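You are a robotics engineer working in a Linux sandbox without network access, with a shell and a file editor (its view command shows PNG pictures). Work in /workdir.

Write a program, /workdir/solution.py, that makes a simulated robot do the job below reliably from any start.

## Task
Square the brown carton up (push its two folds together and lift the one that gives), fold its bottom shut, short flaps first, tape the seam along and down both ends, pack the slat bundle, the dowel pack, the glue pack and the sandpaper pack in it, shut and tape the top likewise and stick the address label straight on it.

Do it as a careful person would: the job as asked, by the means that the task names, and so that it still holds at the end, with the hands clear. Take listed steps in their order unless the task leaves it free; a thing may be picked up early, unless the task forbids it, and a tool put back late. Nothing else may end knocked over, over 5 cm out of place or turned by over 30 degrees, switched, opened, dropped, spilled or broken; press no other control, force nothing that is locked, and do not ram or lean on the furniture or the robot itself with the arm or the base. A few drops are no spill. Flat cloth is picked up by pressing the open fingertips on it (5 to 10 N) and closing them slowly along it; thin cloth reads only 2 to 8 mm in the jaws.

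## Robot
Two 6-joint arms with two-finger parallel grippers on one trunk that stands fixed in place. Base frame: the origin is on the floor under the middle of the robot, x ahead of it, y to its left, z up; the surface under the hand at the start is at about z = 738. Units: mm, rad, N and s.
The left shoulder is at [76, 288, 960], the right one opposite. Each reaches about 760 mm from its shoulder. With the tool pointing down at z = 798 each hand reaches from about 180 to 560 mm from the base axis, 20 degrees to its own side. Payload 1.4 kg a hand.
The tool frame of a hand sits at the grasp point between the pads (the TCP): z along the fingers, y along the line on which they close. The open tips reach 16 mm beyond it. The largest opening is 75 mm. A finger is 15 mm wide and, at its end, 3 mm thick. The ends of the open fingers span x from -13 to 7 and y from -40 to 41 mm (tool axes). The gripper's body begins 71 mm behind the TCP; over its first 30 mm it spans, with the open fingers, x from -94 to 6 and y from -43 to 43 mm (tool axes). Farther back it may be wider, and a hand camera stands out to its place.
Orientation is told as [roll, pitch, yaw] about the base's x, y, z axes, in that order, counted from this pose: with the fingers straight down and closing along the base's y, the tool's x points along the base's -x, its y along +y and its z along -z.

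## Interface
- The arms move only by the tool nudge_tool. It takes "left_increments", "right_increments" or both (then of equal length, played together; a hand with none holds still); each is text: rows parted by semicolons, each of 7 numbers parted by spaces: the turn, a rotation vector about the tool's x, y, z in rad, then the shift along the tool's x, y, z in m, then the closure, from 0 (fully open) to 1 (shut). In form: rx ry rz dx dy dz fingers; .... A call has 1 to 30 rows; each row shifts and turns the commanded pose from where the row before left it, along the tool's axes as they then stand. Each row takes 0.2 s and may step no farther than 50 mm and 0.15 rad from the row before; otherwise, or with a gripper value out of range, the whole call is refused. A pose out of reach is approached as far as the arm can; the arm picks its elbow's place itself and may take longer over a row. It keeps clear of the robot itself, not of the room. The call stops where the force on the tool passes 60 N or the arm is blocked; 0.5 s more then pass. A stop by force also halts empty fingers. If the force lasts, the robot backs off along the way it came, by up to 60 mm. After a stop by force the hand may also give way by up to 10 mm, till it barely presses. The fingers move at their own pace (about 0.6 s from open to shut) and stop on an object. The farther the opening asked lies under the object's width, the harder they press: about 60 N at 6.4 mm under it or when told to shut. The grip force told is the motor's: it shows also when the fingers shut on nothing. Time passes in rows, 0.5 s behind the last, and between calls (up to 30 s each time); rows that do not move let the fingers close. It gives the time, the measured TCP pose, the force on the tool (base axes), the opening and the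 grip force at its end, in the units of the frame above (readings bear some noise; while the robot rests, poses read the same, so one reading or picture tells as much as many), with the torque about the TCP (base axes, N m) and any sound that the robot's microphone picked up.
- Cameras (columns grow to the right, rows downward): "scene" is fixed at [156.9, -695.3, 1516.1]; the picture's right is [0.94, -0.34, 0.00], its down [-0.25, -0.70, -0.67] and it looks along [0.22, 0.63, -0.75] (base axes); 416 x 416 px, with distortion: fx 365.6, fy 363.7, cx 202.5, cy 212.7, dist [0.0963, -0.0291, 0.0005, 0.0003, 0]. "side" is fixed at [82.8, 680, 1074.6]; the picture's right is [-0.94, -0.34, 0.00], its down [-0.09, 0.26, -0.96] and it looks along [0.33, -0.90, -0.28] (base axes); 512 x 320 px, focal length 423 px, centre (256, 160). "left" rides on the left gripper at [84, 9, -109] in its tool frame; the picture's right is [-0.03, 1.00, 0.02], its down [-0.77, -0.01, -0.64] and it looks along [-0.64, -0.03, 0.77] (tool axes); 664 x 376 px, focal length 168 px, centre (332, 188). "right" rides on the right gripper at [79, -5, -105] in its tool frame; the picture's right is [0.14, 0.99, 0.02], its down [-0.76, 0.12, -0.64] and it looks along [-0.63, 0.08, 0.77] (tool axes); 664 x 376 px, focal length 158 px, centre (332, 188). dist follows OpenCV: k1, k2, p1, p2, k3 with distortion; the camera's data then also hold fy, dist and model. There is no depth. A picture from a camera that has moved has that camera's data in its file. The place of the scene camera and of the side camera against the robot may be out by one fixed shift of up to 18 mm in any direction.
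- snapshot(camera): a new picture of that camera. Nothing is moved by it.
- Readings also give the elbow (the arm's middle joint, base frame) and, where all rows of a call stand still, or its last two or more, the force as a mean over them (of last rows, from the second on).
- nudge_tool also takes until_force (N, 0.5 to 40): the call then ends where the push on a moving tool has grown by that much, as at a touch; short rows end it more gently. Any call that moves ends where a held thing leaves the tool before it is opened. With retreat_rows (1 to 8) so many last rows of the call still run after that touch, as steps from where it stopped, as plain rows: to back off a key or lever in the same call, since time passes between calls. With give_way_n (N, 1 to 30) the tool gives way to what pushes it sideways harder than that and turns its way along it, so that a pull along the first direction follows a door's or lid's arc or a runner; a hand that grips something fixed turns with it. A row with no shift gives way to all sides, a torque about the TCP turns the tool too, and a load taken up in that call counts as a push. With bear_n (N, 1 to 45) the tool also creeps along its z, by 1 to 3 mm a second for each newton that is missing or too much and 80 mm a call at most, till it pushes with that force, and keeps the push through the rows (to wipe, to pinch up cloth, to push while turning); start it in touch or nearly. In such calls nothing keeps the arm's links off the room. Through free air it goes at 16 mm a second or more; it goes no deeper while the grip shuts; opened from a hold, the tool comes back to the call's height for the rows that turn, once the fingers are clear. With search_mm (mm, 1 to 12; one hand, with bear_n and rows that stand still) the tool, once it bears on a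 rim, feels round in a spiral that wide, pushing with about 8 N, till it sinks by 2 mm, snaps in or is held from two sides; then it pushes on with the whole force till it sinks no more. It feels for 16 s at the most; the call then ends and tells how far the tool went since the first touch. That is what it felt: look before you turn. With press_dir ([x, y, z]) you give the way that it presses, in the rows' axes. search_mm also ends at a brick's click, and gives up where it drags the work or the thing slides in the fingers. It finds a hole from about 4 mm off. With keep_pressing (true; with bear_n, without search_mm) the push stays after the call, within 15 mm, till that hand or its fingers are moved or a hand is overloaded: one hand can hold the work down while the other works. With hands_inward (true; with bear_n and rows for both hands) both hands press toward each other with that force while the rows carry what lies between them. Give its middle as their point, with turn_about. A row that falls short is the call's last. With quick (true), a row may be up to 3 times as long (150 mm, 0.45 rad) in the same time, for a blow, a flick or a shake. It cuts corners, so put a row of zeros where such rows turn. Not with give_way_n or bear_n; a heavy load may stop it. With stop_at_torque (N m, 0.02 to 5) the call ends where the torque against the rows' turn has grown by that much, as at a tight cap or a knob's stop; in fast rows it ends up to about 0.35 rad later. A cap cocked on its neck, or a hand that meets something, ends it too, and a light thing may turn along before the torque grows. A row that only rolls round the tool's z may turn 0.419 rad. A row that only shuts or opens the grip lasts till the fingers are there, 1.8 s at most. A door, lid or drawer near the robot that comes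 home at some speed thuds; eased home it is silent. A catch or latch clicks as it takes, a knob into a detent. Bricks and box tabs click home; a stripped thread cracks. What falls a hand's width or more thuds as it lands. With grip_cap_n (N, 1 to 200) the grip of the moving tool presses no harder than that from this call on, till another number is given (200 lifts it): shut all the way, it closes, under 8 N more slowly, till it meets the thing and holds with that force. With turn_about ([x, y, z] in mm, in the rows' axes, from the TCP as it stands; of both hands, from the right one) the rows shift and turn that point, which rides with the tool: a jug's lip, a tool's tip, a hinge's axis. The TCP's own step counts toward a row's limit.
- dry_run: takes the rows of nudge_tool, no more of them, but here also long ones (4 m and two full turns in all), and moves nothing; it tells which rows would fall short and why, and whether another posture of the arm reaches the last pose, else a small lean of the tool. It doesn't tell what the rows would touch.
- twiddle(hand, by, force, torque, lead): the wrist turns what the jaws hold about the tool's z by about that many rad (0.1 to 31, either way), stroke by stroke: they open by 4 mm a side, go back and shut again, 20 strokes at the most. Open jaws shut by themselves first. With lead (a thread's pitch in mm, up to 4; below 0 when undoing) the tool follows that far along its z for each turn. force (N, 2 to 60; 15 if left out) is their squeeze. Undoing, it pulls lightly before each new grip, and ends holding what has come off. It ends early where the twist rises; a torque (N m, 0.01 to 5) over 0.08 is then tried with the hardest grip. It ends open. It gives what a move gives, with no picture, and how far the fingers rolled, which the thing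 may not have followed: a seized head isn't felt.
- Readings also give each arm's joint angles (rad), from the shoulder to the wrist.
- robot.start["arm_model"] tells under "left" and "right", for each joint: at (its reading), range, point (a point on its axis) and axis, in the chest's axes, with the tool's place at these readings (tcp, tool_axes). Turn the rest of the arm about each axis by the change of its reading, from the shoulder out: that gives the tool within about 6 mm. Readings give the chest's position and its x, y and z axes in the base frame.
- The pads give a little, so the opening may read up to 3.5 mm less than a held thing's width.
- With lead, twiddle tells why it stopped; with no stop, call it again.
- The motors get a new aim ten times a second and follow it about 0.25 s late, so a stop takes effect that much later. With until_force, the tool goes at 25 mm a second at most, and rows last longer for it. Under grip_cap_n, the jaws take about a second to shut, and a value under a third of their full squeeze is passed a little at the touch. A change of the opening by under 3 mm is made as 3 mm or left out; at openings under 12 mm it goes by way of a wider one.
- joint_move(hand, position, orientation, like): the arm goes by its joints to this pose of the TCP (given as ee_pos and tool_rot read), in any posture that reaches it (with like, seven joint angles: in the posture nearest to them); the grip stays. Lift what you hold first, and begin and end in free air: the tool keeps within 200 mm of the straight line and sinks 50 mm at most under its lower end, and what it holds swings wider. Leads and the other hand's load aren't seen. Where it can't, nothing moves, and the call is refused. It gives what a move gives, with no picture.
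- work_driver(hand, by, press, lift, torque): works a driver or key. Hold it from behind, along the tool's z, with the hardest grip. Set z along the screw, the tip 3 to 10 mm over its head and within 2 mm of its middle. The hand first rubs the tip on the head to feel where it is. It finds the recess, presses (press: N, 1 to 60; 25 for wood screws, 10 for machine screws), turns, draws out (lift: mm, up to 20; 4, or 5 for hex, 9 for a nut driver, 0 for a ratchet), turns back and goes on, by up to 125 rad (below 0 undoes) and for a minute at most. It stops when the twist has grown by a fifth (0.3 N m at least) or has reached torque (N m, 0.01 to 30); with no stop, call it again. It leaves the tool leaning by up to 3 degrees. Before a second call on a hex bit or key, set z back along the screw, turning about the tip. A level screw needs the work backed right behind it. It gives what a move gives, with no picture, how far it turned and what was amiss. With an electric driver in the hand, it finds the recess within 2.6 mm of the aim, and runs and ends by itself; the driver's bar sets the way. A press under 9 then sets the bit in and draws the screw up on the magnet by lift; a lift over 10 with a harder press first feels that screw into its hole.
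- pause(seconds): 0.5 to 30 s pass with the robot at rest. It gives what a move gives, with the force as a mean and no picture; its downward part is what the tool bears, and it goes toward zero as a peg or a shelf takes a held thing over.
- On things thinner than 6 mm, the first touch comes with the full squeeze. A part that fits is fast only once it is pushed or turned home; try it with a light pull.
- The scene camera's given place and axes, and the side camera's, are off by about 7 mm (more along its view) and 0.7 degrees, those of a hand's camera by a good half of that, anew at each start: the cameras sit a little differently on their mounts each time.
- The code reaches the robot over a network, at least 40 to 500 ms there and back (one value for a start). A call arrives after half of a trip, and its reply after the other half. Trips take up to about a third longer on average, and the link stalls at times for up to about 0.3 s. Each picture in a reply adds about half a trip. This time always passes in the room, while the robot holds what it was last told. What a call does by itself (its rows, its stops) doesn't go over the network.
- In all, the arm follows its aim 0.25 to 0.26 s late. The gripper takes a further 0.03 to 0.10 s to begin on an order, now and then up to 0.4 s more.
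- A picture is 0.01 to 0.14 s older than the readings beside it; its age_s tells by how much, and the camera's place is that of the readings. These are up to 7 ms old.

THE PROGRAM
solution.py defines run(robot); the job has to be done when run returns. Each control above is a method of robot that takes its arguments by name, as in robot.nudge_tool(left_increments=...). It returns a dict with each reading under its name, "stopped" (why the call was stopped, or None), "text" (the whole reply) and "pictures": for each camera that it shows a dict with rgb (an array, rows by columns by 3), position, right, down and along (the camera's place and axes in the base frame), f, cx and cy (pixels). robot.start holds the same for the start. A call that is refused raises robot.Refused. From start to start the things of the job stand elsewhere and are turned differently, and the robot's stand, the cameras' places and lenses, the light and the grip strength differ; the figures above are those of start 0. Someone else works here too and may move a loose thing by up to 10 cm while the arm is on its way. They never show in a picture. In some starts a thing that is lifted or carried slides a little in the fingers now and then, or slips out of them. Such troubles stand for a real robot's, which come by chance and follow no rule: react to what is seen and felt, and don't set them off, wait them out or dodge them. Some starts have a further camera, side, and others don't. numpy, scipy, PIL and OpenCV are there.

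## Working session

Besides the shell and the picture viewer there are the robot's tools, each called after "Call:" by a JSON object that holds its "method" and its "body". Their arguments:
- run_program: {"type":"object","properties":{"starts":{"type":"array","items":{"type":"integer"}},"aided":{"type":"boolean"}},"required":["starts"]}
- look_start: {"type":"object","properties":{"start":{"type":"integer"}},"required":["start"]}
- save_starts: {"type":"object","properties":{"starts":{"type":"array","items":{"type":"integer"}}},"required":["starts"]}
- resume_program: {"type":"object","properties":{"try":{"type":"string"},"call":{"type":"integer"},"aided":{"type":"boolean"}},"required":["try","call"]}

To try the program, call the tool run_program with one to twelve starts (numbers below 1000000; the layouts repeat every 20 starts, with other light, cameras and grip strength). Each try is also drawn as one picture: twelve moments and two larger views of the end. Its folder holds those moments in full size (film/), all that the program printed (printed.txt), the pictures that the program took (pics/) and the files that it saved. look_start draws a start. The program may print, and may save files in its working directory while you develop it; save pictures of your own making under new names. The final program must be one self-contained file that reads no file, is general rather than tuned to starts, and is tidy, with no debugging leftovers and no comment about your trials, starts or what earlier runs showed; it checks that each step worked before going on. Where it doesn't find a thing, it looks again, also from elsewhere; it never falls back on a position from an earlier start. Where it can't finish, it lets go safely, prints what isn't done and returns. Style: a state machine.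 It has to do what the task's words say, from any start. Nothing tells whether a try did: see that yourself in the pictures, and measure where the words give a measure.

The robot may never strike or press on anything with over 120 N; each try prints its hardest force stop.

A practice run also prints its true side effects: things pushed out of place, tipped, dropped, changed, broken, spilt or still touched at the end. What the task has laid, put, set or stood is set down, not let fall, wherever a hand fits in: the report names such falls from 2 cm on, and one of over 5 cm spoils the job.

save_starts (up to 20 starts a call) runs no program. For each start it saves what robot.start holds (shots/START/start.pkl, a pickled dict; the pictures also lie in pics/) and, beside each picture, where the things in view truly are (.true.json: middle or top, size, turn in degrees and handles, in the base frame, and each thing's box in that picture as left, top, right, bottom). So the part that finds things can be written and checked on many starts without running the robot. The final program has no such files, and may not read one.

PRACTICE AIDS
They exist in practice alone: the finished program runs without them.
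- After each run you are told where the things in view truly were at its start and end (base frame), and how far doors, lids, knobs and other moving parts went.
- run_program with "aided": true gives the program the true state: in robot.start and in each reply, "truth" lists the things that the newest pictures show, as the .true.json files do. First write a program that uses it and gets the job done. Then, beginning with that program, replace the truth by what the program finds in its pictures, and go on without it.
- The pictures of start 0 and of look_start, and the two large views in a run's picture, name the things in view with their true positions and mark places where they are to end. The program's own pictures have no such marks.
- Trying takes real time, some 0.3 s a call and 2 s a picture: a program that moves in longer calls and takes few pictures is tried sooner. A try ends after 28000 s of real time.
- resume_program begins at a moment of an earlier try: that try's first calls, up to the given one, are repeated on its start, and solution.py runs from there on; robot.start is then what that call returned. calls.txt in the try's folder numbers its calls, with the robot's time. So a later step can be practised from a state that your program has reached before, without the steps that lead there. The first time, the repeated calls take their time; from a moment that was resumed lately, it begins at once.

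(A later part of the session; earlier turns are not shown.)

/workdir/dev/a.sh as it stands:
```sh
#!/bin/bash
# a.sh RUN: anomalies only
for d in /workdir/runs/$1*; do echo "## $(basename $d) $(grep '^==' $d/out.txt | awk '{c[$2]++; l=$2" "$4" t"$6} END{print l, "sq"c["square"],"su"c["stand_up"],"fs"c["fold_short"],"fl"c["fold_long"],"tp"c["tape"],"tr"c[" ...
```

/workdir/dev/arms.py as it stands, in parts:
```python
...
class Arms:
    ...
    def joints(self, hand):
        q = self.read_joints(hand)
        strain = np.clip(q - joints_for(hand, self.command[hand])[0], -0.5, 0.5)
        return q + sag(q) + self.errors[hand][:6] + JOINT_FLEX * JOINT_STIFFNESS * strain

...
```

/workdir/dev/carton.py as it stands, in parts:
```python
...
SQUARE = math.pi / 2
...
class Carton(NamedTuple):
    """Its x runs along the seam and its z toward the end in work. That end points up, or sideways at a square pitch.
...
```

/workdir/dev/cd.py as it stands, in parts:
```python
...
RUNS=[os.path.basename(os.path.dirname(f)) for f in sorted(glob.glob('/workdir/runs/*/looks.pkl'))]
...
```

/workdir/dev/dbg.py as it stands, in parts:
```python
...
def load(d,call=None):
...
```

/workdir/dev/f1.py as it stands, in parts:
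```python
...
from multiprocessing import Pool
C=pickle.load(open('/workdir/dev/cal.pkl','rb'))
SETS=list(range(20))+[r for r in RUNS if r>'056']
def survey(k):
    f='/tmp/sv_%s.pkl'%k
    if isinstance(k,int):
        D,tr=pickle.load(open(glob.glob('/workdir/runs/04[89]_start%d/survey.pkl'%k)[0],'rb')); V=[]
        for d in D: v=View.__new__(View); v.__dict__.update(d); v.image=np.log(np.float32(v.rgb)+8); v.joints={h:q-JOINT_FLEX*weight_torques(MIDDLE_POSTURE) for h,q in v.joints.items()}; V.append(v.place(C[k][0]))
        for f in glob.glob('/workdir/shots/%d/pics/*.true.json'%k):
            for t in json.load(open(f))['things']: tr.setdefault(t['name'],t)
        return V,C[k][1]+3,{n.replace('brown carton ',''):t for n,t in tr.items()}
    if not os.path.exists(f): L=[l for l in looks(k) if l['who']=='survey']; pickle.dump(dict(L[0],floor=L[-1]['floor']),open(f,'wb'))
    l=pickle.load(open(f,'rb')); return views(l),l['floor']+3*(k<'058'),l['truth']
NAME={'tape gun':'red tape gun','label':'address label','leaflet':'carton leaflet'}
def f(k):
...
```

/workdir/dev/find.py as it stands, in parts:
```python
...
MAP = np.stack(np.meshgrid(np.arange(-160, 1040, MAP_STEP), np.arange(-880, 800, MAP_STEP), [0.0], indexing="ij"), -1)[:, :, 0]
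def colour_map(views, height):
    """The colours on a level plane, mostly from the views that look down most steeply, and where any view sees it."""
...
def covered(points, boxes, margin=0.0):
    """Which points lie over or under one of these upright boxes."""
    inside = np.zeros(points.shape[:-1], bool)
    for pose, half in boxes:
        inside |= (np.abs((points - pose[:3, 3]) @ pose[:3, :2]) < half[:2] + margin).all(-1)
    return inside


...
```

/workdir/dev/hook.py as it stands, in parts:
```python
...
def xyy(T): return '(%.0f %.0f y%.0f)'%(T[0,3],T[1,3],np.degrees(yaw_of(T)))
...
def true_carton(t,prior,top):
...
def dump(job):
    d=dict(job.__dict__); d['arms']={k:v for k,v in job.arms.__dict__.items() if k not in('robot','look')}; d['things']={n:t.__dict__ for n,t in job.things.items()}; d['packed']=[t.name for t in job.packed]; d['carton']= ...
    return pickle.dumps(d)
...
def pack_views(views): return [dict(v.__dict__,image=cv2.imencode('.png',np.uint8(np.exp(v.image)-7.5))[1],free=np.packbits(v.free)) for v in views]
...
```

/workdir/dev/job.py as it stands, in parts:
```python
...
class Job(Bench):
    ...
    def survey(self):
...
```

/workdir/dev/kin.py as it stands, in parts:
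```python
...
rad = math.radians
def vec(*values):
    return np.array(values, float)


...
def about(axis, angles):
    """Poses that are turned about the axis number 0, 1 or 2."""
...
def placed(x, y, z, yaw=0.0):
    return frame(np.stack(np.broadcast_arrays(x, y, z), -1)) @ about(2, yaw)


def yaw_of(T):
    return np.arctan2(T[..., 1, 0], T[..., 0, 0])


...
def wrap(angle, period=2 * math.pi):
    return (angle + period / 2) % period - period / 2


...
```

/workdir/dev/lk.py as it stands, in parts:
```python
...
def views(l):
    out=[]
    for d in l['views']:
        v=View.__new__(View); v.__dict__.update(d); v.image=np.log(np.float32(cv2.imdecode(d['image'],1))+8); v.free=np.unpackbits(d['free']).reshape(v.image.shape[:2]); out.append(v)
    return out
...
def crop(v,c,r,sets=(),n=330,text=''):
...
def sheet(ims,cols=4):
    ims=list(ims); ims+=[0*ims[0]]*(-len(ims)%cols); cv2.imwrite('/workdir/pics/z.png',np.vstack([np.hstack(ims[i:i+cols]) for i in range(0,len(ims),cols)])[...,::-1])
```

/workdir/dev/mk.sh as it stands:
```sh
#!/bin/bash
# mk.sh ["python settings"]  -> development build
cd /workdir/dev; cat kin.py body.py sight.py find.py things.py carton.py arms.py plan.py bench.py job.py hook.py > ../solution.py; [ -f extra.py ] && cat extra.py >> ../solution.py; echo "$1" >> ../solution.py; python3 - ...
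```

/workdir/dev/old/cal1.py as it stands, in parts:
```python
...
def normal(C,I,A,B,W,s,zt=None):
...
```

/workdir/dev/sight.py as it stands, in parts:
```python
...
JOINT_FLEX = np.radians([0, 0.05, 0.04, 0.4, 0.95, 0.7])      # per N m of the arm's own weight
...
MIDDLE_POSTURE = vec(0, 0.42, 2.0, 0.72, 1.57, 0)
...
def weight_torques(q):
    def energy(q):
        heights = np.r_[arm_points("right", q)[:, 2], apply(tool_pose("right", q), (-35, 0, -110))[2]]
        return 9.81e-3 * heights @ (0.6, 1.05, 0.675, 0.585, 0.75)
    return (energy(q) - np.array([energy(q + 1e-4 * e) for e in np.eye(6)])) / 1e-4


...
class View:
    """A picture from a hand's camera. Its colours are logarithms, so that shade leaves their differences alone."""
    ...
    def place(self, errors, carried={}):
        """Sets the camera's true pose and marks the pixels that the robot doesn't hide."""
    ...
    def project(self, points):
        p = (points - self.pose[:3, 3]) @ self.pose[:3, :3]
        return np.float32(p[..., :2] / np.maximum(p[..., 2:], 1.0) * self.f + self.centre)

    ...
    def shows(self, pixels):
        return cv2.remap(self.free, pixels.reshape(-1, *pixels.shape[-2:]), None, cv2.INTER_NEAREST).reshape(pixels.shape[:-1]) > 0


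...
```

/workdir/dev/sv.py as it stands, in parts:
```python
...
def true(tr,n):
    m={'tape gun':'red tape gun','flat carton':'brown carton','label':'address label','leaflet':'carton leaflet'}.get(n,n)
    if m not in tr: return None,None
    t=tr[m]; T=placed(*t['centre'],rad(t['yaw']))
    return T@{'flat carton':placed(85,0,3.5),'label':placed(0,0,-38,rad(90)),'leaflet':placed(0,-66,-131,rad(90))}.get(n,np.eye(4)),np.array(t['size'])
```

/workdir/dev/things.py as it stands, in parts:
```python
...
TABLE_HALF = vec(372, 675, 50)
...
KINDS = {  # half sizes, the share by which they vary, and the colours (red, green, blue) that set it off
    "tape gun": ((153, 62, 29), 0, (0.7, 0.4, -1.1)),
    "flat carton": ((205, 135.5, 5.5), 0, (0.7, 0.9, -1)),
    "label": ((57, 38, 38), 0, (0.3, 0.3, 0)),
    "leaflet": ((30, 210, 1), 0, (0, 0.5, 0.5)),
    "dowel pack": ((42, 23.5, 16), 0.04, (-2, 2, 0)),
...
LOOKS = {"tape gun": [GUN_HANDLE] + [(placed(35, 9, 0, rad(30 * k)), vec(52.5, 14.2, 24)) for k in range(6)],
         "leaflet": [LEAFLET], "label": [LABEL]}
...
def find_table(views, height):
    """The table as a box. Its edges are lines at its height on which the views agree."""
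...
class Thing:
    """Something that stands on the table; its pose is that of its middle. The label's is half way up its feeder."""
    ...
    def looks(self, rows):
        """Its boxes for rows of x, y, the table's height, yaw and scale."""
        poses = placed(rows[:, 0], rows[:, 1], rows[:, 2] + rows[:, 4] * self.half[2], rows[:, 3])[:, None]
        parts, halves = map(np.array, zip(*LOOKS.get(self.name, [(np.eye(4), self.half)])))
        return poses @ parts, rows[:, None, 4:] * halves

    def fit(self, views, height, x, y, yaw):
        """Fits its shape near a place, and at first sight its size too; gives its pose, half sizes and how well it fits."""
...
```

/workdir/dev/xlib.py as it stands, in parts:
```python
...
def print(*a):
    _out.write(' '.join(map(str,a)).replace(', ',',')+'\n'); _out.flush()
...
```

```bash
cd /workdir/dev; cat hook.py; ./a.sh 064 6
```

```text
# ================= development harness
import re, pickle, time, traceback, sys, os
np.set_printoptions(precision=0, suppress=True, linewidth=200, floatmode='fixed', formatter={'float':lambda v:'%.0f'%v})
_out=open('out.txt','w')
def LOG(*a): _out.write(' '.join(map(str,a))+'\n'); _out.flush()
def show(c): return 'C(%.0f %.0f y%.0f p%.0f s%.0f|%.0f %.0f %.0f %.0f)'%(c.x,c.y,*np.degrees(c[3:10]))
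def xyy(T): return '(%.0f %.0f y%.0f)'%(T[0,3],T[1,3],np.degrees(yaw_of(T)))
def dsc(R): z=R[:3,2]; return 'az%.0f tilt%.0f cam%s'%(np.degrees(math.atan2(z[1],z[0])),np.degrees(math.acos(np.clip(-z[2],-1,1))),R[:3,0]*10)
class Proxy:
    def __init__(s,r): s.r=r; s.n=0; s.start=r.start; s.Refused=r.Refused; s.truth={}; s.fresh={}; s.t=0
    def take(s,r):
        s.n+=1; s.t=r.get('time',s.t); return r
    def snapshot(s,**k):
        r=s.take(s.r.snapshot(**k)); t={t['name'].replace('brown carton ',''):t for t in r.get('truth') or []}; s.truth.update(t); s.fresh.update(t); return r
    def nudge_tool(s,**k):
        r=s.take(s.r.nudge_tool(**k)); s.fresh={}
        extra=[l for l in r['text'].split('\n') if l and not l.startswith(('stops so','time','left_','right_','chest')) and 'joints allow' not in l]
        if extra: LOG('   >>',s.n,*[e[:150] for e in extra])
        return r
    def pause(s,**k): s.fresh={}; return s.take(s.r.pause(**k))
def true_carton(t,prior,top):
    A=[];B=[]; a=[v for v in (t.get('left wall',{}).get('now'),t.get('right wall',{}).get('now'),180-t['back wall']['now'] if 'back wall' in t else None) if v is not None]
    if not a: return None
    s,c=math.sin(rad(a[0])),math.cos(rad(a[0])); W=dict(front=(87*s,87*c,50.5),back=(-87*s,-87*c,50.5),left=(0,122,46.5),right=(0,-122,46.5))
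    for n,(px,py,h) in W.items():
        for e,sg in(('top',1),('bottom',-1)):
            k='%s %s flap'%(n,e)
            if k in t: A.append([px,py,sg*h]); B.append(t[k]['pivot'])
        k=n+' wall' if n!='front' else 'brown carton'
        if k in t: A.append([px,py,0]); B.append(t[k]['centre'])
    A=np.array(A,float);B=np.array(B,float)
    if len(A)<3 or np.linalg.svd(A-A.mean(0))[1][1]<20: return None
    R=Rotation.align_vectors(B-B.mean(0),A-A.mean(0))[0].as_matrix(); p=B.mean(0)-R@A.mean(0)
    RP[0]=frame(p,R); top=top and R[2,2]>-.7; z=R[:,2]*(1 if top else -1); x=R[:,1]; lying=abs(z[2])<.7
    x=x*np.sign(np.cross(z,x)[2] if lying else x[:2]@(math.cos(prior.yaw),math.sin(prior.yaw))); M=np.column_stack([x,np.cross(z,x),z]).T@R
    b=M@(*W['back'][:2],0); fl=list(prior[6:10]); miss=[]
    for n,w in W.items():
        d=M@(*w[:2],0); side=(0 if d[0]>0 else 2) if n in('left','right') else (1 if d[1]>0 else 3); k='%s %s flap'%(n,'top' if top else 'bottom')
        if k in t: fl[side]=rad(t[k]['now'])
        else: miss.append(side)
    tilt=np.degrees(max(abs(x[2]),abs(z[2]) if lying else math.acos(min(z[2],1))))
    other=[round(v['now']) for k,v in t.items() if ('bottom' if top else 'top')+' flap' in k and abs(v['now']-90*top)>6]
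    return Carton(p[0],p[1],prior.floor,math.atan2(x[1],x[0]),SQUARE*lying,math.atan(b[0]/b[1]),*fl,SQUARE*top),miss,('TILT %.0f '%tilt if tilt>4 else '')+('other %s'%other if other else '')
class Dev(Job):
    looks=[]
    def truth(s):
        r=s.arms.robot; return true_carton(r.fresh,s.carton,bool(s.carton.other_flaps))
    def see_carton(s,views,*a,**k):
        r=s.arms.robot; who=sys._getframe(1).f_code.co_name; prior=s.carton
        if FAKE: return True
        t=s.truth()
        if t is None and r.truth: r.snapshot(camera='scene'); t=s.truth()
        if SAVE: Dev.looks.append(dict(call=r.n,who=who,state=s.state,prior=tuple(prior),truth=t and tuple(t[0]),miss=t and t[1],note=t and t[2],views=[dict(v.__dict__,image=cv2.imencode('.png',np.uint8(np.exp(v.image)-7.5))[1],free=np.packbits(v.free)) for v in views]))
        if TRUE_CARTON:
            ok=t is not None
            if ok: s.carton=t[0]
            LOG('  ',r.n,who,show(s.carton),*(t[1:] if ok else ['NONE']))
        else:
            ok=Job.see_carton(s,views,*a,**k); bad=False
            if t:
                d=np.array(s.carton)-t[0]; d[3]=wrap(d[3],math.pi); d[[6+i for i in t[1]]]=0
                if max(t[0].flap1,t[0].flap3)>.3: d[[6,8]]=0
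                bad=np.hypot(*d[:2])>9 or np.abs(d[3:6]).max()>.07 or np.abs(d[6:10]).max()>.2 and s.state!='tape' or 'TILT' in t[2]
            LOG('  ',r.n,who,show(s.carton),NOTE.pop(),*([] if ok else ['!! FAILED']),*(['!! true',show(t[0]),t[2]] if bad else []))
        return ok
    def see_thing(s,thing,views,reach):
        if FAKE: return True
        b=thing.pose; ok=Job.see_thing(s,thing,views,reach); t=s.arms.robot.fresh.get({'tape gun':'red tape gun','label':'address label'}.get(thing.name,thing.name))
        if SAVE: Dev.looks.append(dict(call=s.arms.robot.n,who='thing',name=thing.name,prior=b,half=thing.half,truth=t,views=[dict(v.__dict__,image=cv2.imencode('.png',np.uint8(np.exp(v.image)-7.5))[1],free=np.packbits(v.free)) for v in views]))
        LOG('  ',s.arms.robot.n,'see',thing.name[:5],len(views),ok,xyy(thing.pose),'d%.0f'%apart(b,thing.pose),*(['err',np.r_[thing.pose[:2,3]-t['centre'][:2],np.degrees(wrap(yaw_of(thing.pose)-rad(t['yaw']),SQUARE))]] if t else []),NOTE.pop()); return ok
    def see_label(s,views,near): return near if FAKE else Job.see_label(s,views,near)
    def plan(s,options,scenes,purpose):
        t=time.process_time(); ways=Job.plan(s,options,scenes,purpose)
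        LOG('  ',s.arms.robot.n,'plan',purpose,'%.0f'%LAST[0],*['%s %s'%(h[0],dsc(options[h].poses[w,1])) for h,w in ways.items()]); return ways
    def choose_places(s):
        f=FAKE and '/tmp/fake/%d/places.pkl'%s.arms.robot.r.layout
        if f and os.path.exists(f): s.places=pickle.load(open(f,'rb')); return s.clear_space
        r=Job.choose_places(s)
        if f: pickle.dump(s.places,open(f,'wb'))
        return r
    def take_stock(s,views):
        if not FAKE:
            try: Job.take_stock(s,views)
            finally: Dev.looks.append(dict(call=s.arms.robot.n,who='survey',truth=dict(s.arms.robot.truth),floor=s.floor,table=s.table,views=[dict(v.__dict__,image=cv2.imencode('.png',np.uint8(np.exp(v.image)-7.5))[1],free=np.packbits(v.free)) for v in views]))
            T=s.arms.robot.truth; LOG('   found',*['%s %.0f/%.2f'%(n[:4],np.linalg.norm(t.pose[:2,3]-T[k]['centre'][:2]),t.clarity) for n,t in s.things.items() for k in [{'tape gun':'red tape gun','label':'address label'}.get(n,n)] if k in T],'floor err %.1f'%(s.floor+11.5-T['slat bundle']['centre'][2]) if T else ''); return
        s.table,th=pickle.load(open('/workdir/dev/found.pkl','rb'))[s.arms.robot.r.layout]; s.floor=s.table[2,3]+50
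        for n,(p,h) in th.items(): k=s.things[n]=Thing(n); k.pose,k.half=p,h
        s.carton=s.last_seen=Carton(0,0,s.floor,0,SQUARE,rad(88)).moved(s.things.pop('flat carton').pose)
def why(hand,T,boxes,opening=0,carried=NO_BALLS,other=None):
    q,m=joints_for(hand,T); b=arm_balls(hand,q,opening,carried); g=np.array([gap_to_box(b,*x)[0] for x in boxes]); i,j=np.unravel_index(g.argmin(),g.shape)
    LOG('     why',hand,T[:3,3],dsc(T),'q',np.round(q,2).tolist(),'m %.2f self %.0f box %d ball %d gap %.0f'%(m,gap_to_self(hand,b)[0],i,j-len(carried),g.min()),'' if other is None else 'other %.0f'%gap_between(b,other)[0])
_moves=open('moves.txt','w'); _play=Arms.play; FLOOR=[0]
def play(s,tracks,**k):
    try: _play(s,tracks,**k)
    finally: _moves.write('%d '%s.robot.n+' | '.join('%s %s e%s F%s w%.0f'%(h[0],s.tip(h)-FLOOR[0]*EZ,s.tip(h)-apply(s.aimed[h],TIP),vec(*s.reading[h+'_force']),s.width(h)) for h in HANDS if h in tracks or np.linalg.norm(s.reading[h+'_force'])>4)+'\n'); _moves.flush()
Arms.play=play
_route=Arms.route
def route(s,h,g,b,alone=False):
    p=_route(s,h,g,b,alone)
    if not p:
        for T in (s.aimed[h],g): why(h,T,b,s.width(h),s.carried[h],s.balls(OTHER[h]))
    return p
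Arms.route=route
NOTE=[]; RP=[0]; LAST=[0]; _choose=choose
def choose(*a):
    r=_choose(*a); LAST[0]=r[0]; return r
def dump(job):
    d=dict(job.__dict__); d['arms']={k:v for k,v in job.arms.__dict__.items() if k not in('robot','look')}; d['things']={n:t.__dict__ for n,t in job.things.items()}; d['packed']=[t.name for t in job.packed]; d['carton']=job.carton and tuple(job.carton); d['held']={}; d['views']=[]; d['lost']=[]; d['last_seen']=d['interrupted']=None
    return pickle.dumps(d)
def PEEK(job,*cams):
    if FAKE: return
    r=job.arms.robot
    for c in cams or ('scene',):
        try: r.snapshot(camera=c)
        except r.Refused: r.snapshot(camera='scene')
    t=job.truth(); LOG('     peek',r.n,*(['axis %.0f'%np.degrees(math.acos(-RP[0][2,2]))] if t else []),*([show(t[0]),t[2]] if t else []),*[job.arms.tip(h)-(0,0,job.floor) for h in HANDS],*([{k:v for k,v in r.fresh.get('address label',{}).items() if k not in('name','box','size')}] if 'label' in job.state else []))
def pack_views(views): return [dict(v.__dict__,image=cv2.imencode('.png',np.uint8(np.exp(v.image)-7.5))[1],free=np.packbits(v.free)) for v in views]
def TRUE_LABEL(job,near,views):
    r=job.arms.robot; t=r.fresh.get('address label'); Dev.looks.append(dict(call=r.n,who='label',near=near,truth=t,views=pack_views(views)))
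    return t and 'true %s tilt %d'%(xyy(inverse(near)@placed(*t['centre'],yaw_of(near)+wrap(rad(t['yaw']+90)-yaw_of(near),math.pi))),t['tilt'])
def TROUBLE(job,n,e):
    LOG('TROUBLE',job.arms.robot.n,n,e,'%.0f'%LAST[0],'>'.join(f.name for f in traceback.extract_tb(e.__traceback__)[2:]))
    if job.carton and not isinstance(e,Moved): PEEK(job)
def run(robot):
    global FAKE
    FAKE=type(robot).__name__=='Fake'; r=Proxy(robot); states={}; Dev.looks=[]
    if RESUME:
        d=pickle.loads(pickle.load(open(RESUME[0]+'/states.pkl','rb'))[RESUME[1]]); r.start=d['arms']['reading']; job=Dev(r); a=job.arms; a.__dict__.update(d.pop('arms')); job.__dict__.update(d); r.n=RESUME[1]
        job.things={n:Thing(n) for n in d['things']}
        for n,t in job.things.items(): t.__dict__.update(d['things'][n])
        job.packed=[job.things[n] for n in d['packed']]; job.carton=job.last_seen=Carton(*d['carton']); job.setbacks.clear(); job.visits.clear(); state=getattr(job,RESUME[2] or job.state)
        if FAKE: robot.T=dict(a.command); robot.start.update(a.reading)
    else: job=Dev(r); state=job.survey
    if FAKE: robot.job=job; job.arms.look=lambda h:type('V',(),dict(pose=job.arms.pose(h)@CAMERA,hand=h,project=lambda p:p,colours=lambda p:p,shows=lambda p:p[...,0]<0))
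    try:
        while state:
            FLOOR[0]=job.floor; n=job.state=state.__name__
            if n!='recover': states.setdefault(r.n,dump(job))
            LOG('==',n,'call',r.n,'t %.0f cpu %.0f'%(r.t,time.process_time()))
            if n==STOP[0] and job.strips>=STOP[1] or max(job.setbacks.values(),default=0)>=TROUBLES or job.visits[n]>(30 if n in("stand_up","recover") else 15): LOG('STOP',n); break
            state=job.advance(state)
            if n=='choose_places': LOG('   floor %.1f'%job.floor,show(job.carton),*[k+xyy(T) for k,T in job.places.items()])
        else: LOG('DONE')
    except Exception: LOG('CRASH',traceback.format_exc()[-900:])
    pickle.dump(states,open('states.pkl','wb'))
    if SAVE and not FAKE: pickle.dump(Dev.looks,open('looks.pkl','wb'))
RESUME=None; STOP=('',0); TROUBLES=3; TRUE_CARTON=False; SAVE=True
## 064_start42 recover 871 t1806 sq2 su9 fs6 fl12 tp9 tr3 to3 STOP recover
T 32 survey the tape gun isn't found 0 take_stock>take_stock>find_all
T 64 survey the tape gun isn't found 0 take_stock>take_stock>find_all
529 inspect C(376 -9 y-70 p0 s0|89 87 90 78) q0.51 !! true C(376 -9 y-70 p0 s1|97 91 96 90) 
573 inspect C(376 -9 y-70 p0 s0|89 89 90 78) q0.50 !! true C(376 -9 y-70 p0 s1|97 91 96 90) 
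617 inspect C(375 -9 y-70 p0 s0|89 89 90 78) q0.50 !! true C(375 -10 y-69 p0 s1|97 91 96 90) 
661 inspect C(375 -10 y-70 p0 s0|89 88 90 78) q0.51 !! true C(374 -10 y-70 p0 s1|97 91 96 91) 
## 064_start43 recover 523 t1108 sq2 su11 fs6 fl5 tp4 tr3 to STOP recover
T 32 survey the tape gun isn't found 0 take_stock>take_stock>find_all
T 183 stand_up the flap isn't between the fingers 18 pinch
476 inspect C(380 -10 y-156 p0 s2|88 91 91 89) q0.48 !! FAILED
T 504 tape the move ended early: stopped in row 7 (right hand): the held thing left the tool; the commanded pose is now the measured one 18 go>travel>
T 515 tape there is no room to tape the seam -470 plan>plan
T 522 tape there is no room to tape the seam -474 plan>plan
## 064_start44 recover 603 t1200 sq3 su10 fs6 fl5 tp2 tr3 to2 STOP recover
T 51 clear_space the sandpaper pack has moved 56 shift_pack>pick>check_on
T 101 clear_space the glue pack has moved 29 shift_pack>shove>check>check_on
T 130 square the right fingers have slipped off the fold 29 open_folds>raise_to>let_down
169 inspect C(386 31 y-94 p90 s39|-1 0 -2 0) q0.48 !! FAILED
233 inspect C(373 4 y-63 p0 s1|25 -10 50 4) q0.71 !! true C(368 4 y-64 p0 s0|25 -5 0 2) 
239 glance C(370 5 y-64 p0 s0|24 -7 48 1) q0.45 !! true C(368 4 y-64 p0 s0|25 -5 0 2) 
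## 064_start45 withdraw 883 t1930 sq2 su17 fs11 fl10 tp4 tr6 to2 DONE
T 138 stand_up the flap isn't between the fingers 21 pinch
325 glance C(366 15 y-62 p0 s5|92 24 95 41) q0.55 !! true C(370 16 y-66 p0 s2|92 25 96 41) 
T 509 pack the slat bundle has moved 46 pick>check_on
## 064_start47 recover 248 t596 sq3 su1 fs fl tp tr to STOP recover
T 64 clear_space the glue pack has moved 58 shift_pack>pick>check_on
T 125 square the right fingers have slipped off the fold 28 open_folds>raise_to>let_down
194 inspect C(362 31 y-75 p0 s0|1 0 0 -1) q0.16 !! FAILED !! true C(322 26 y-76 p90 s22|0 -4 0 -1) TILT 35 
198 inspect C(362 31 y-75 p0 s0|1 0 0 -1) q0.08 !! FAILED !! true C(302 9 y-80 p90 s24|0 -4 0 2) TILT 26 
202 inspect C(362 31 y-75 p0 s0|1 0 0 -1) q0.08 !! FAILED !! true C(302 9 y-80 p90 s24|0 -4 0 2) TILT 26 
T 202 stand_up the carton isn't found 17 inspect
## 064_start48 recover 933 t2222 sq3 su12 fs7 fl12 tp11 tr3 to3 STOP recover
T 39 clear_space the slat bundle has moved 69 shift_pack>pick>check_on
T 106 square the right fingers have slipped off the fold 29 open_folds>raise_to>let_down
206 inspect C(379 -7 y-64 p0 s6|26 -6 46 0) q0.73 !! true C(378 -8 y-63 p0 s6|26 -5 0 0) 
212 glance C(379 -9 y-64 p0 s5|24 -8 45 0) q0.61 !! true C(378 -8 y-64 p0 s6|26 -5 0 0) 
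224 inspect C(414 -51 y-59 p0 s2|64 -6 18 0) q0.63 !! true C(414 -51 y-59 p0 s2|62 -5 1 0) 
229 glance C(415 -51 y-59 p0 s2|62 -5 28 0) q0.64 !! true C(414 -52 y-59 p0 s2|62 -5 1 0) 
## 064_start49 recover 236 t451 sq3 su fs fl tp tr to STOP recover
T 192 square the right fingers have slipped off the fold 24 open_folds>raise_to>let_down
T 214 square the right fingers have slipped off the fold 24 open_folds>raise_to>let_down
T 235 square the right fingers have slipped off the fold 24 open_folds>raise_to>let_down
## 064_start50 recover 96 t218 sq su fs fl tp tr to STOP recover
T 32 survey the flat carton isn't found 0 take_stock>take_stock>find_all
T 64 survey the flat carton isn't found 0 take_stock>take_stock>find_all
T 96 survey the flat carton isn't found 0 take_stock>take_stock>find_all
## 064_start52 recover 129 t270 sq3 su fs fl tp tr to STOP recover
T 97 square the left fingers have slipped off the fold 32 open_folds>raise_to>let_down
T 115 square the right fingers have slipped off the fold 32 open_folds>raise_to>let_down
T 128 square the fingers have come down on something 32 open_folds>feel_table
## 064_start54 recover 117 t232 sq su fs fl tp tr to STOP recover
85 glance C(206 -224 y-120 p90 s94|0 0 0 0) q0.91 !! true C(206 -216 y-120 p90 s88|0 0 0 0) 
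T 88 lay_out the fingers have come down on something 14 slide_carton>shove>feel_table
T 102 lay_out the fingers have come down on something 14 slide_carton>shove>feel_table
113 glance C(206 -224 y-120 p90 s94|0 0 -1 0) q0.79 !! true C(206 -216 y-120 p90 s88|0 0 0 0) 
T 116 lay_out the fingers have come down on something 14 slide_carton>shove>feel_table
## 064_start56 recover 671 t1350 sq3 su16 fs6 fl5 tp3 tr3 to3 STOP recover
T 32 survey the slat bundle isn't found 0 take_stock>take_stock>find_all
T 119 square the right fingers have slipped off the fold 38 open_folds>raise_to>let_down
203 inspect C(380 -10 y-65 p0 s14|0 -6 -1 1) q0.29 !! FAILED !! true C(323 76 y-34 p0 s9|0 -6 0 -1) 
578 inspect C(374 -12 y-64 p0 s-1|80 93 89 63) q0.49 !! true C(375 -13 y-64 p0 s-1|90 90 91 90) 
T 636 tip_over the carton has slipped out 27 
643 inspect C(297 -64 y-74 p0 s-3|72 96 81 99) q0.41 !! true C(341 -49 y108 p90 s-1|86 90 90 90) 
## 064_start59 recover 801 t1662 sq3 su15 fs11 fl9 tp6 tr6 to2 STOP recover
T 83 square the right fingers have slipped off the fold 29 open_folds>raise_to>let_down
768 inspect C(364 -8 y108 p0 s-1|85 86 95 72) q0.54 !! true C(364 -10 y109 p0 s0|90 90 90 90) 
T 779 tape the move ended early: stopped in row 12 (right hand): the held thing left the tool; the commanded pose is now the measured one 17 pick>move
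786 inspect C(364 -10 y-71 p0 s0|68 56 95 91) q0.55 !! true C(364 -10 y-71 p0 s0|90 90 90 90) 
T 792 tape the right arm met something on its way 18 pick>go>travel
T 800 tape the right arm met something on its way 18 pick>go>travel
```

```bash
cd /workdir/dev; head -c 900 cd.py; echo; ./mk.sh; time python3 f1.py 2>&1 | tail -50
```

```text
"""carton data: ALL = list of (run, look)"""
from lk import *
RUNS=[os.path.basename(os.path.dirname(f)) for f in sorted(glob.glob('/workdir/runs/*/looks.pkl'))]
def carton_looks(run): return [l for l in looks(run) if l['who'] in('inspect','glance') and l.get('truth')]
if __name__=='__main__':
    print([(r,len(carton_looks(r)),sum(l['who']=='survey' for l in looks(r))) for r in RUNS])
    rng=np.random.default_rng(1); ims=[]
    for r in ('057_start21','057_start22','057_start4','059_start28','059_start31','059_start26'):
        L=carton_looks(r)
        for k,i in enumerate(rng.choice(len(L),2,replace=False)):
            l=L[i]; c=Carton(*l['truth'])
            for v in views(l)[:2]: ims.append(crop(v,c.pose()[:3,3],260,[],n=220,text=r[9:]+' '+l['who'][:2]+' '+l['state'][:9]))
    sheet(ims,6)

multiprocessing.pool.RemoteTraceback: 
"""
Traceback (most recent call last):
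  File "/workdir/dev/f1.py", line 19, in f
    cv2.setNumThreads(1); V,z,tr=survey(k); t=time.process_time(); table=find_table(V,z); o={}
                                 ~~~~~~^^^
  File "/workdir/dev/f1.py", line 15, in survey
    if not os.path.exists(f): L=[l for l in looks(k) if l['who']=='survey']; pickle.dump(dict(L[0],floor=L[-1]['floor']),open(f,'wb'))
                                                                                              ~^^^
IndexError: list index out of range
"""

The above exception was the direct cause of the following exception:

Traceback (most recent call last):
  File "/workdir/dev/f1.py", line 28, in <module>
    R=Pool(2).map(f,SETS,1); print('time',R[0][1]); F=lambda a:' '.join('%.1f'%x for x in a)
IndexError: list index out of range
3 the tape gun isn't found
060_start43 the tape gun isn't found
060_start46 the tape gun isn't found
064_start43 the tape gun isn't found
064_start50 the flat carton isn't found
064_start56 the slat bundle isn't found
060_start42 the tape gun isn't found
060_start51 the leaflet isn't found
064_start42 the tape gun isn't found
real	5m45.265s
user	11m12.208s
sys	0m1.694s
```

```bash
cd /workdir/dev; cat > sets.py <<'EOF'
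"""cached surveys: get(k) -> views, floor, table, truth"""
from cd import *
import json
from multiprocessing import Pool
C=pickle.load(open('/workdir/dev/cal.pkl','rb')); os.makedirs('/workdir/cache',exist_ok=True)
SETS=list(range(20))+[r for r in RUNS if r>'056' and '== survey' in open('/workdir/runs/%s/out.txt'%r).read()]
NAME={'tape gun':'red tape gun','label':'address label','leaflet':'carton leaflet'}
def get(k):
    f='/workdir/cache/%s.pkl'%k
    if not os.path.exists(f):
        if isinstance(k,int):
            D,tr=pickle.load(open(glob.glob('/workdir/runs/04[89]_start%d/survey.pkl'%k)[0],'rb')); V=[]
            for d in D: v=View.__new__(View); v.__dict__.update(d); v.image=np.log(np.float32(v.__dict__.pop('rgb'))+8); v.joints={h:q-JOINT_FLEX*weight_torques(MIDDLE_POSTURE) for h,q in v.joints.items()}; V.append(v.place(C[k][0]))
            for g in glob.glob('/workdir/shots/%d/pics/*.true.json'%k):
                for t in json.load(open(g))['things']: tr.setdefault(t['name'],t)
            z=C[k][1]+3; tr={n.replace('brown carton ',''):t for n,t in tr.items()}
        else:
            L=[l for l in looks(k) if l['who']=='survey']; V=views(L[0]); tr=L[0]['truth']; z=L[-1]['floor']+3*(k<'058')
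            if L[-1].get('table') is None and tr: z=tr['slat bundle']['centre'][2]-11.5
        pickle.dump(dict(views=pack_views(V),floor=z,table=find_table(V,z),truth=tr),open(f,'wb'))
    l=pickle.load(open(f,'rb')); return views(l),l['floor'],l['table'],l['truth']
def true_place(tr,n,z):
    if n=='flat carton': c=true_carton(tr,Carton(0,0,z,-SQUARE),False)[0]; return placed(c.x,c.y,z,c.yaw)
    t=tr.get(NAME.get(n,n)); return t and placed(*t['centre'][:2],z,rad(t['yaw']))
def one(k): cv2.setNumThreads(1); get(k)
if __name__=='__main__': Pool(2).map(one,SETS,1); print(len(SETS))
EOF
time python3 sets.py
cat > /tmp/v.py <<'EOF'
import sys; sys.path.insert(0,'/workdir/dev')
from sets import *
ims=[]
for k in sys.argv[1:]:
    k=int(k) if k.isdigit() else k
    V,z,T,tr=get(k); c,seen=colour_map(V,z+15); im=np.uint8(np.clip(np.exp(c)-8,0,255))[::-1,::-1][20:].copy(); cv2.putText(im,str(k),(3,14),0,.45,(255,255,0),1); ims.append(im)
sheet(ims,3)
EOF
python3 /tmp/v.py 064_start42 064_start43 064_start50 064_start56 064_start44 064_start47 060_start46 060_start51 3
```

```text
51
real	1m0.365s
user	1m55.438s
sys	0m1.941s
```

View /workdir/pics/z.png

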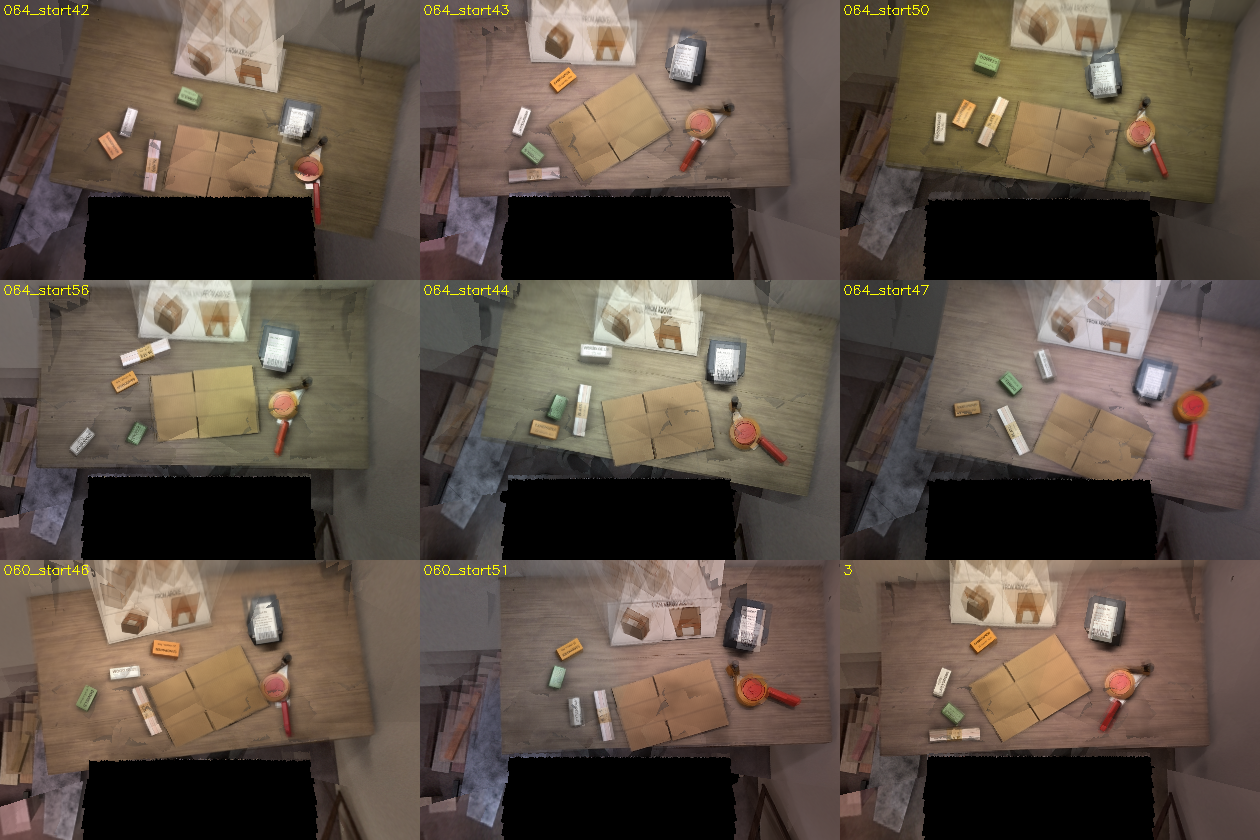

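```bash
cd /workdir/dev; cat > /tmp/col.py <<'EOF'
import sys; sys.path.insert(0,'/workdir/dev')
from sets import *
M=np.array([[1/3,1/3,1/3],[1,-1,0],[0,1,-1]])
def f(k):
    cv2.setNumThreads(1); V,z,T,tr=get(k); o={}
    for n in KINDS:
        P=true_place(tr,n,z)
        if P is None or n=='leaflet': continue
        t=Thing(n); c,seen=colour_map(V,z+t.half[2]*(2 if n=='label' else 1.3 if n=='tape gun' else 2)); valid=seen&covered(MAP,[(T,TABLE_HALF)],-10)
        if n=='label': P=P@about(2,SQUARE)
        if n=='tape gun' and P[0,0]<0: P=P@about(2,math.pi)
        B=[(P@p,h) for p,h in (LOOKS[n] if n=='tape gun' else [(np.eye(4),t.half)])]
        i=covered(MAP,B,-3)&valid; r=covered(MAP,B,35)&~covered(MAP,B,15)&valid
        o[n]=np.r_[M@c[i].mean(0),M@np.median(c[r],0),(c[i]@M.T).std(0)]
        o['table']=np.r_[M@np.median(c[valid],0),M@np.median(c[valid],0),0,0,0]
    return o
if __name__=='__main__':
    R=Pool(2).map(f,SETS,1); pickle.dump(R,open('/tmp/col.pkl','wb')); F=lambda a:' '.join('%5.2f'%x for x in a)
    for n in R[0]:
        A=np.array([r[n] for r in R if n in r]); print('%-15s'%n,len(A),'in',F(A[:,:3].mean(0)),'sd',F(A[:,:3].std(0)),'| in-ring',F((A[:,:3]-A[:,3:6]).mean(0)),'sd',F((A[:,:3]-A[:,3:6]).std(0)),'| uneven',F(A[:,6:].mean(0)))
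    im=np.full((600,800,3),255,np.uint8); cols=[(255,0,0),(160,110,40),(0,0,0),(0,160,0),(255,140,0),(200,0,200),(0,0,255),(120,120,120)]
    for n,col in zip(['tape gun','flat carton','label','dowel pack','sandpaper pack','slat bundle','glue pack','table'],cols):
        for r in R:
            if n in r: cv2.circle(im,(int(300+r[n][1]*480),int(470-r[n][2]*480)),3,col,-1)
    for r in R: cv2.line(im,*[(int(300+r[n][1]*480),int(470-r[n][2]*480)) for n in('table','flat carton')],(200,200,200),1)
    sheet([im],1)
EOF
python3 /tmp/col.py
```

```text
tape gun        51 in  4.64  0.64  0.23 sd  0.17  0.13  0.09 | in-ring  0.05  0.48  0.07 sd  0.14  0.12  0.11 | uneven  0.20  0.22  0.20
table           51 in  4.66  0.16  0.17 sd  0.12  0.05  0.07 | in-ring  0.00  0.00  0.00 sd  0.00  0.00  0.00 | uneven  0.00  0.00  0.00
flat carton     51 in  4.85  0.21  0.30 sd  0.12  0.04  0.05 | in-ring  0.09  0.06  0.14 sd  0.11  0.05  0.08 | uneven  0.12  0.02  0.02
label           51 in  5.42  0.01  0.01 sd  0.08  0.03  0.03 | in-ring  0.81 -0.10 -0.09 sd  0.09  0.05  0.07 | uneven  0.14  0.01  0.01
dowel pack      51 in  4.95 -0.11  0.24 sd  0.16  0.05  0.07 | in-ring  0.30 -0.26  0.08 sd  0.13  0.04  0.07 | uneven  0.14  0.02  0.03
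sandpaper pack  51 in  4.94  0.29  0.49 sd  0.13  0.08  0.12 | in-ring  0.22  0.14  0.33 sd  0.15  0.05  0.14 | uneven  0.13  0.03  0.07
slat bundle     51 in  5.19  0.12  0.11 sd  0.12  0.06  0.06 | in-ring  0.56 -0.04 -0.04 sd  0.10  0.04  0.06 | uneven  0.16  0.04  0.10
glue pack       51 in  5.31  0.03  0.04 sd  0.12  0.04  0.04 | in-ring  0.58 -0.12 -0.11 sd  0.11  0.04  0.06 | uneven  0.16  0.02  0.02
```

View /workdir/pics/z.png

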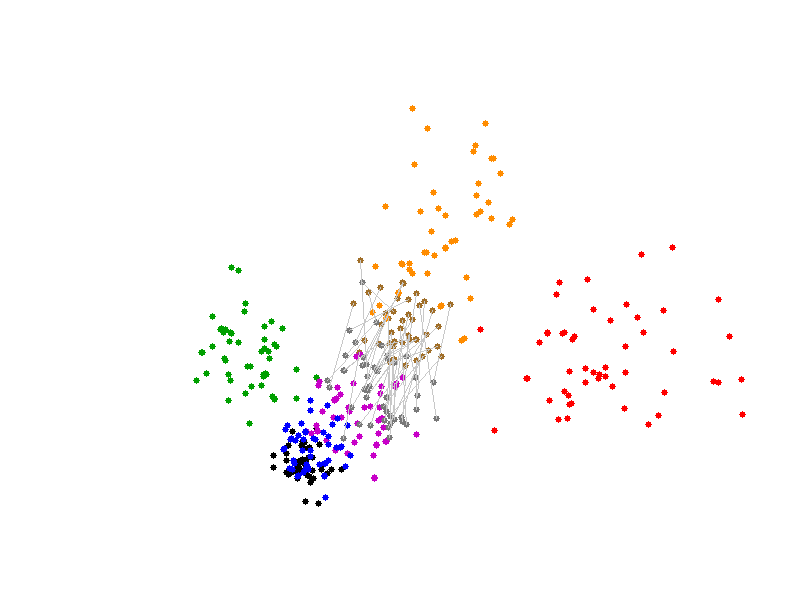

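```bash
cd /workdir/dev; cat > /tmp/g.py <<'EOF'
import sys; sys.path.insert(0,'/workdir/dev')
from sets import *
ims=[]
for k,n in (('064_start44','glue pack'),('064_start47','glue pack'),('064_start56','slat bundle'),('064_start45','glue pack')):
    V,z,T,tr=get(k); P=true_place(tr,n,z); t=Thing(n); print(k,n,tr[n]['size'],tr[n]['centre'],tr[n]['yaw'],z)
    pose,half,q=t.fit(V,z,*P[:2,3],yaw_of(P)); print('   from truth',xyy(pose),half*2,'%.2f'%q)
    B=[(placed(*tr[n]['centre'],rad(tr[n]['yaw'])),vec(*tr[n]['size'])/2)]
    W=[v for v in V if v.shows(v.project(pose[:3,3][None]))[0]]; W.sort(key=lambda v:np.linalg.norm(v.pose[:3,3]-pose[:3,3])); print('   views',[int(np.linalg.norm(v.pose[:3,3]-pose[:3,3])) for v in W])
    ims+=[crop(v,pose[:3,3],130,[([(pose,half)],(255,0,0))],n=200,text=k[9:]) for v in (W*2)[:6]]
sheet(ims,6)
EOF
python3 /tmp/g.py
```

```text
064_start44 glue pack [115.0, 42.0, 36.0] [655.0, 96.0, 756.0] -94.0 737.75631974677
   from truth (679 105 y-94) [74 27 23] 0.24
   views [347, 443, 445, 462, 501, 538, 634, 731, 771]
064_start47 glue pack [108.0, 39.0, 33.0] [610.0, -22.0, 750.0] 19.0 734.1286933859394
   from truth (612 -22 y19) [100 37 31] 0.16
   views [362, 372, 403, 423, 427, 450, 647, 678, 772]
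064_start56 slat bundle [200.0, 45.0, 23.0] [666.0, 217.0, 761.0] 110.0 749.8222810830902
   from truth (674 219 y119) [193 44 22] 0.00
   views [360, 381, 459, 580, 590, 689, 835]
064_start45 glue pack [102.0, 37.0, 32.0] [477.0, 31.0, 757.0] 16.0 741.3921754240737
   from truth (478 33 y16) [100 37 31] 0.37
   views [292, 305, 313, 338, 345, 378, 574, 620, 704]
```

View /workdir/pics/z.png

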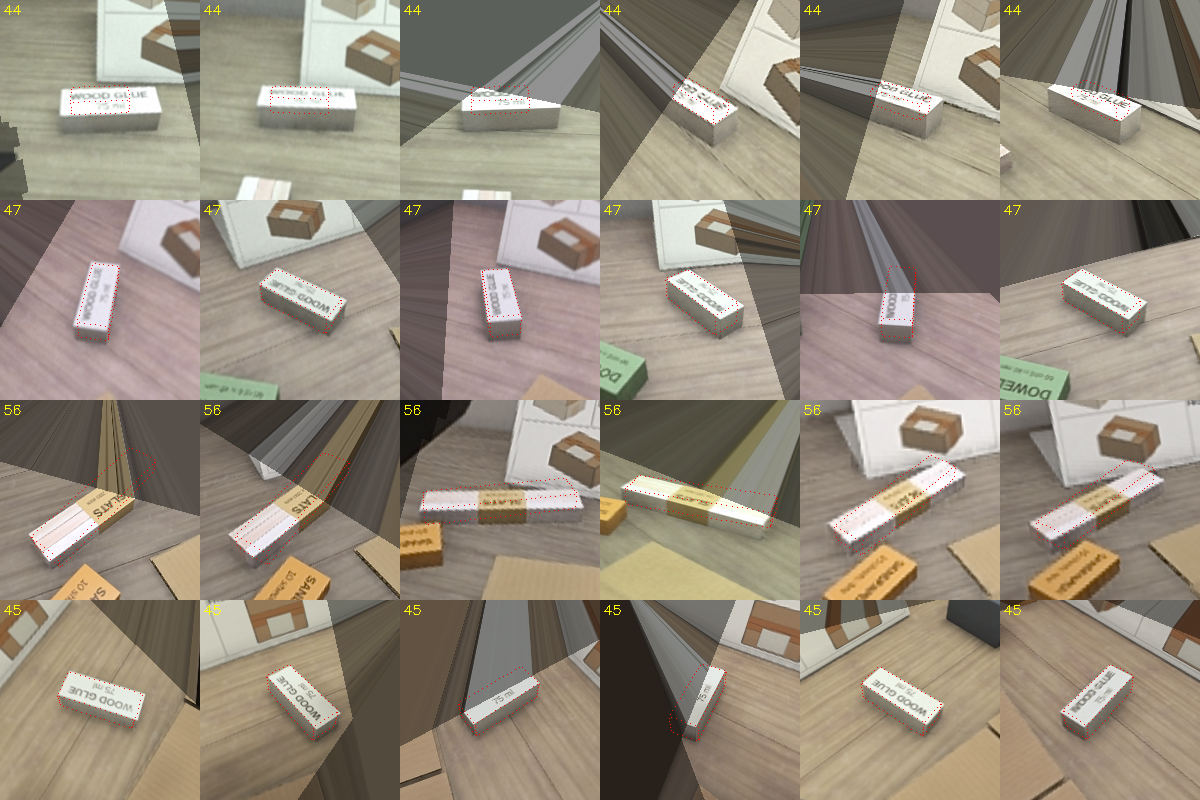

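```bash
cd /workdir/dev; cat > g1.py <<'EOF'
"""rim tints: fits started near the truth"""
from sets import *
def tint(a,b,L=0): return vec(a,b-a,-b)+L/3
T={'glue pack':[vec(-.8,-.2,1.6),tint(-1,-1.4),tint(-2,-2.5),tint(-3,-3.5),tint(0,0)],
   'slat bundle':[vec(-.4,.2,1),tint(-.7,-.7),tint(0,0),tint(0,0,.3),tint(.5,0)],
   'dowel pack':[tint(-2,0),tint(-3,.5),tint(-1.5,.5)],'sandpaper pack':[vec(1,.2,-1),tint(1,1),tint(1.6,1),tint(2,2)]}
def f(k):
    cv2.setNumThreads(1); V,z,_,tr=get(k); o={}; rng=np.random.default_rng(1)
    for n in T:
        P=true_place(tr,n,z); s=rng.normal(size=3)*(6,6,.08)
        for i,t in enumerate(T[n]):
            a=Thing(n); a.tint=t; pose,half,q=a.fit(V,z,*(np.r_[P[:2,3],yaw_of(P)+SQUARE*0]+s))
            o[n,i]=np.r_[np.linalg.norm(pose[:2,3]-P[:2,3]),np.degrees(wrap(yaw_of(pose)-yaw_of(P),math.pi)),200*half[0]/tr[n]['size'][0]-100,q]
    return o
if __name__=='__main__':
    R=Pool(2).map(f,SETS,1)
    for k in R[0]:
        A=np.array([r[k] for r in R]); print(k,'d %.1f max %.0f | yaw %.1f max %.0f| scale %.1f sd %.1f min %.0f | q %.2f min %.2f'%(np.median(A[:,0]),A[:,0].max(),A[:,1].std(),np.abs(A[:,1]).max(),A[:,2].mean(),A[:,2].std(),A[:,2].min(),np.median(A[:,3]),A[:,3].min()),SETS[A[:,3].argmin()])
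EOF
time python3 g1.py
```

```text
('glue pack', 0) d 2.2 max 30 | yaw 0.6 max 2| scale -2.8 sd 4.9 min -33 | q 0.58 min 0.16 064_start47
('glue pack', 1) d 2.4 max 7 | yaw 0.4 max 1| scale -0.3 sd 0.9 min -3 | q 0.70 min 0.48 064_start59
('glue pack', 2) d 2.3 max 7 | yaw 0.5 max 1| scale -0.3 sd 0.9 min -3 | q 0.73 min 0.48 059_start28
('glue pack', 3) d 2.3 max 7 | yaw 0.5 max 1| scale -0.4 sd 1.0 min -3 | q 0.75 min 0.48 059_start28
('glue pack', 4) d 2.5 max 7 | yaw 0.4 max 1| scale -0.5 sd 0.8 min -2 | q 0.48 min 0.19 2
('slat bundle', 0) d 2.5 max 8 | yaw 1.3 max 9| scale -0.8 sd 0.6 min -3 | q 0.63 min 0.00 064_start56
('slat bundle', 1) d 2.5 max 9 | yaw 1.6 max 10| scale -0.1 sd 0.6 min -2 | q 0.54 min 0.03 064_start56
('slat bundle', 2) d 2.5 max 6 | yaw 0.4 max 1| scale 0.1 sd 0.5 min -2 | q 0.62 min 0.32 064_start56
('slat bundle', 3) d 2.4 max 8 | yaw 1.4 max 9| scale -0.5 sd 0.6 min -3 | q 0.64 min 0.01 064_start56
('slat bundle', 4) d 2.5 max 6 | yaw 0.4 max 1| scale 0.1 sd 0.4 min -2 | q 0.60 min 0.35 064_start56
('dowel pack', 0) d 2.3 max 8 | yaw 0.5 max 2| scale -0.5 sd 0.8 min -3 | q 0.89 min 0.64 060_start42
('dowel pack', 1) d 2.3 max 8 | yaw 0.5 max 2| scale -0.4 sd 0.8 min -3 | q 0.91 min 0.66 060_start42
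('dowel pack', 2) d 2.3 max 8 | yaw 0.5 max 2| scale -0.4 sd 0.8 min -3 | q 0.91 min 0.66 060_start42
('sandpaper pack', 0) d 2.4 max 7 | yaw 0.3 max 1| scale -0.2 sd 0.9 min -3 | q 0.90 min 0.58 2
('sandpaper pack', 1) d 2.5 max 7 | yaw 0.3 max 1| scale 0.2 sd 1.0 min -2 | q 0.88 min 0.56 2
('sandpaper pack', 2) d 2.5 max 7 | yaw 0.4 max 1| scale 0.4 sd 1.1 min -2 | q 0.87 min 0.57 2
('sandpaper pack', 3) d 2.5 max 7 | yaw 0.3 max 1| scale 0.4 sd 1.2 min -2 | q 0.83 min 0.54 2
real	0m26.926s
user	0m51.610s
sys	0m0.928s
```

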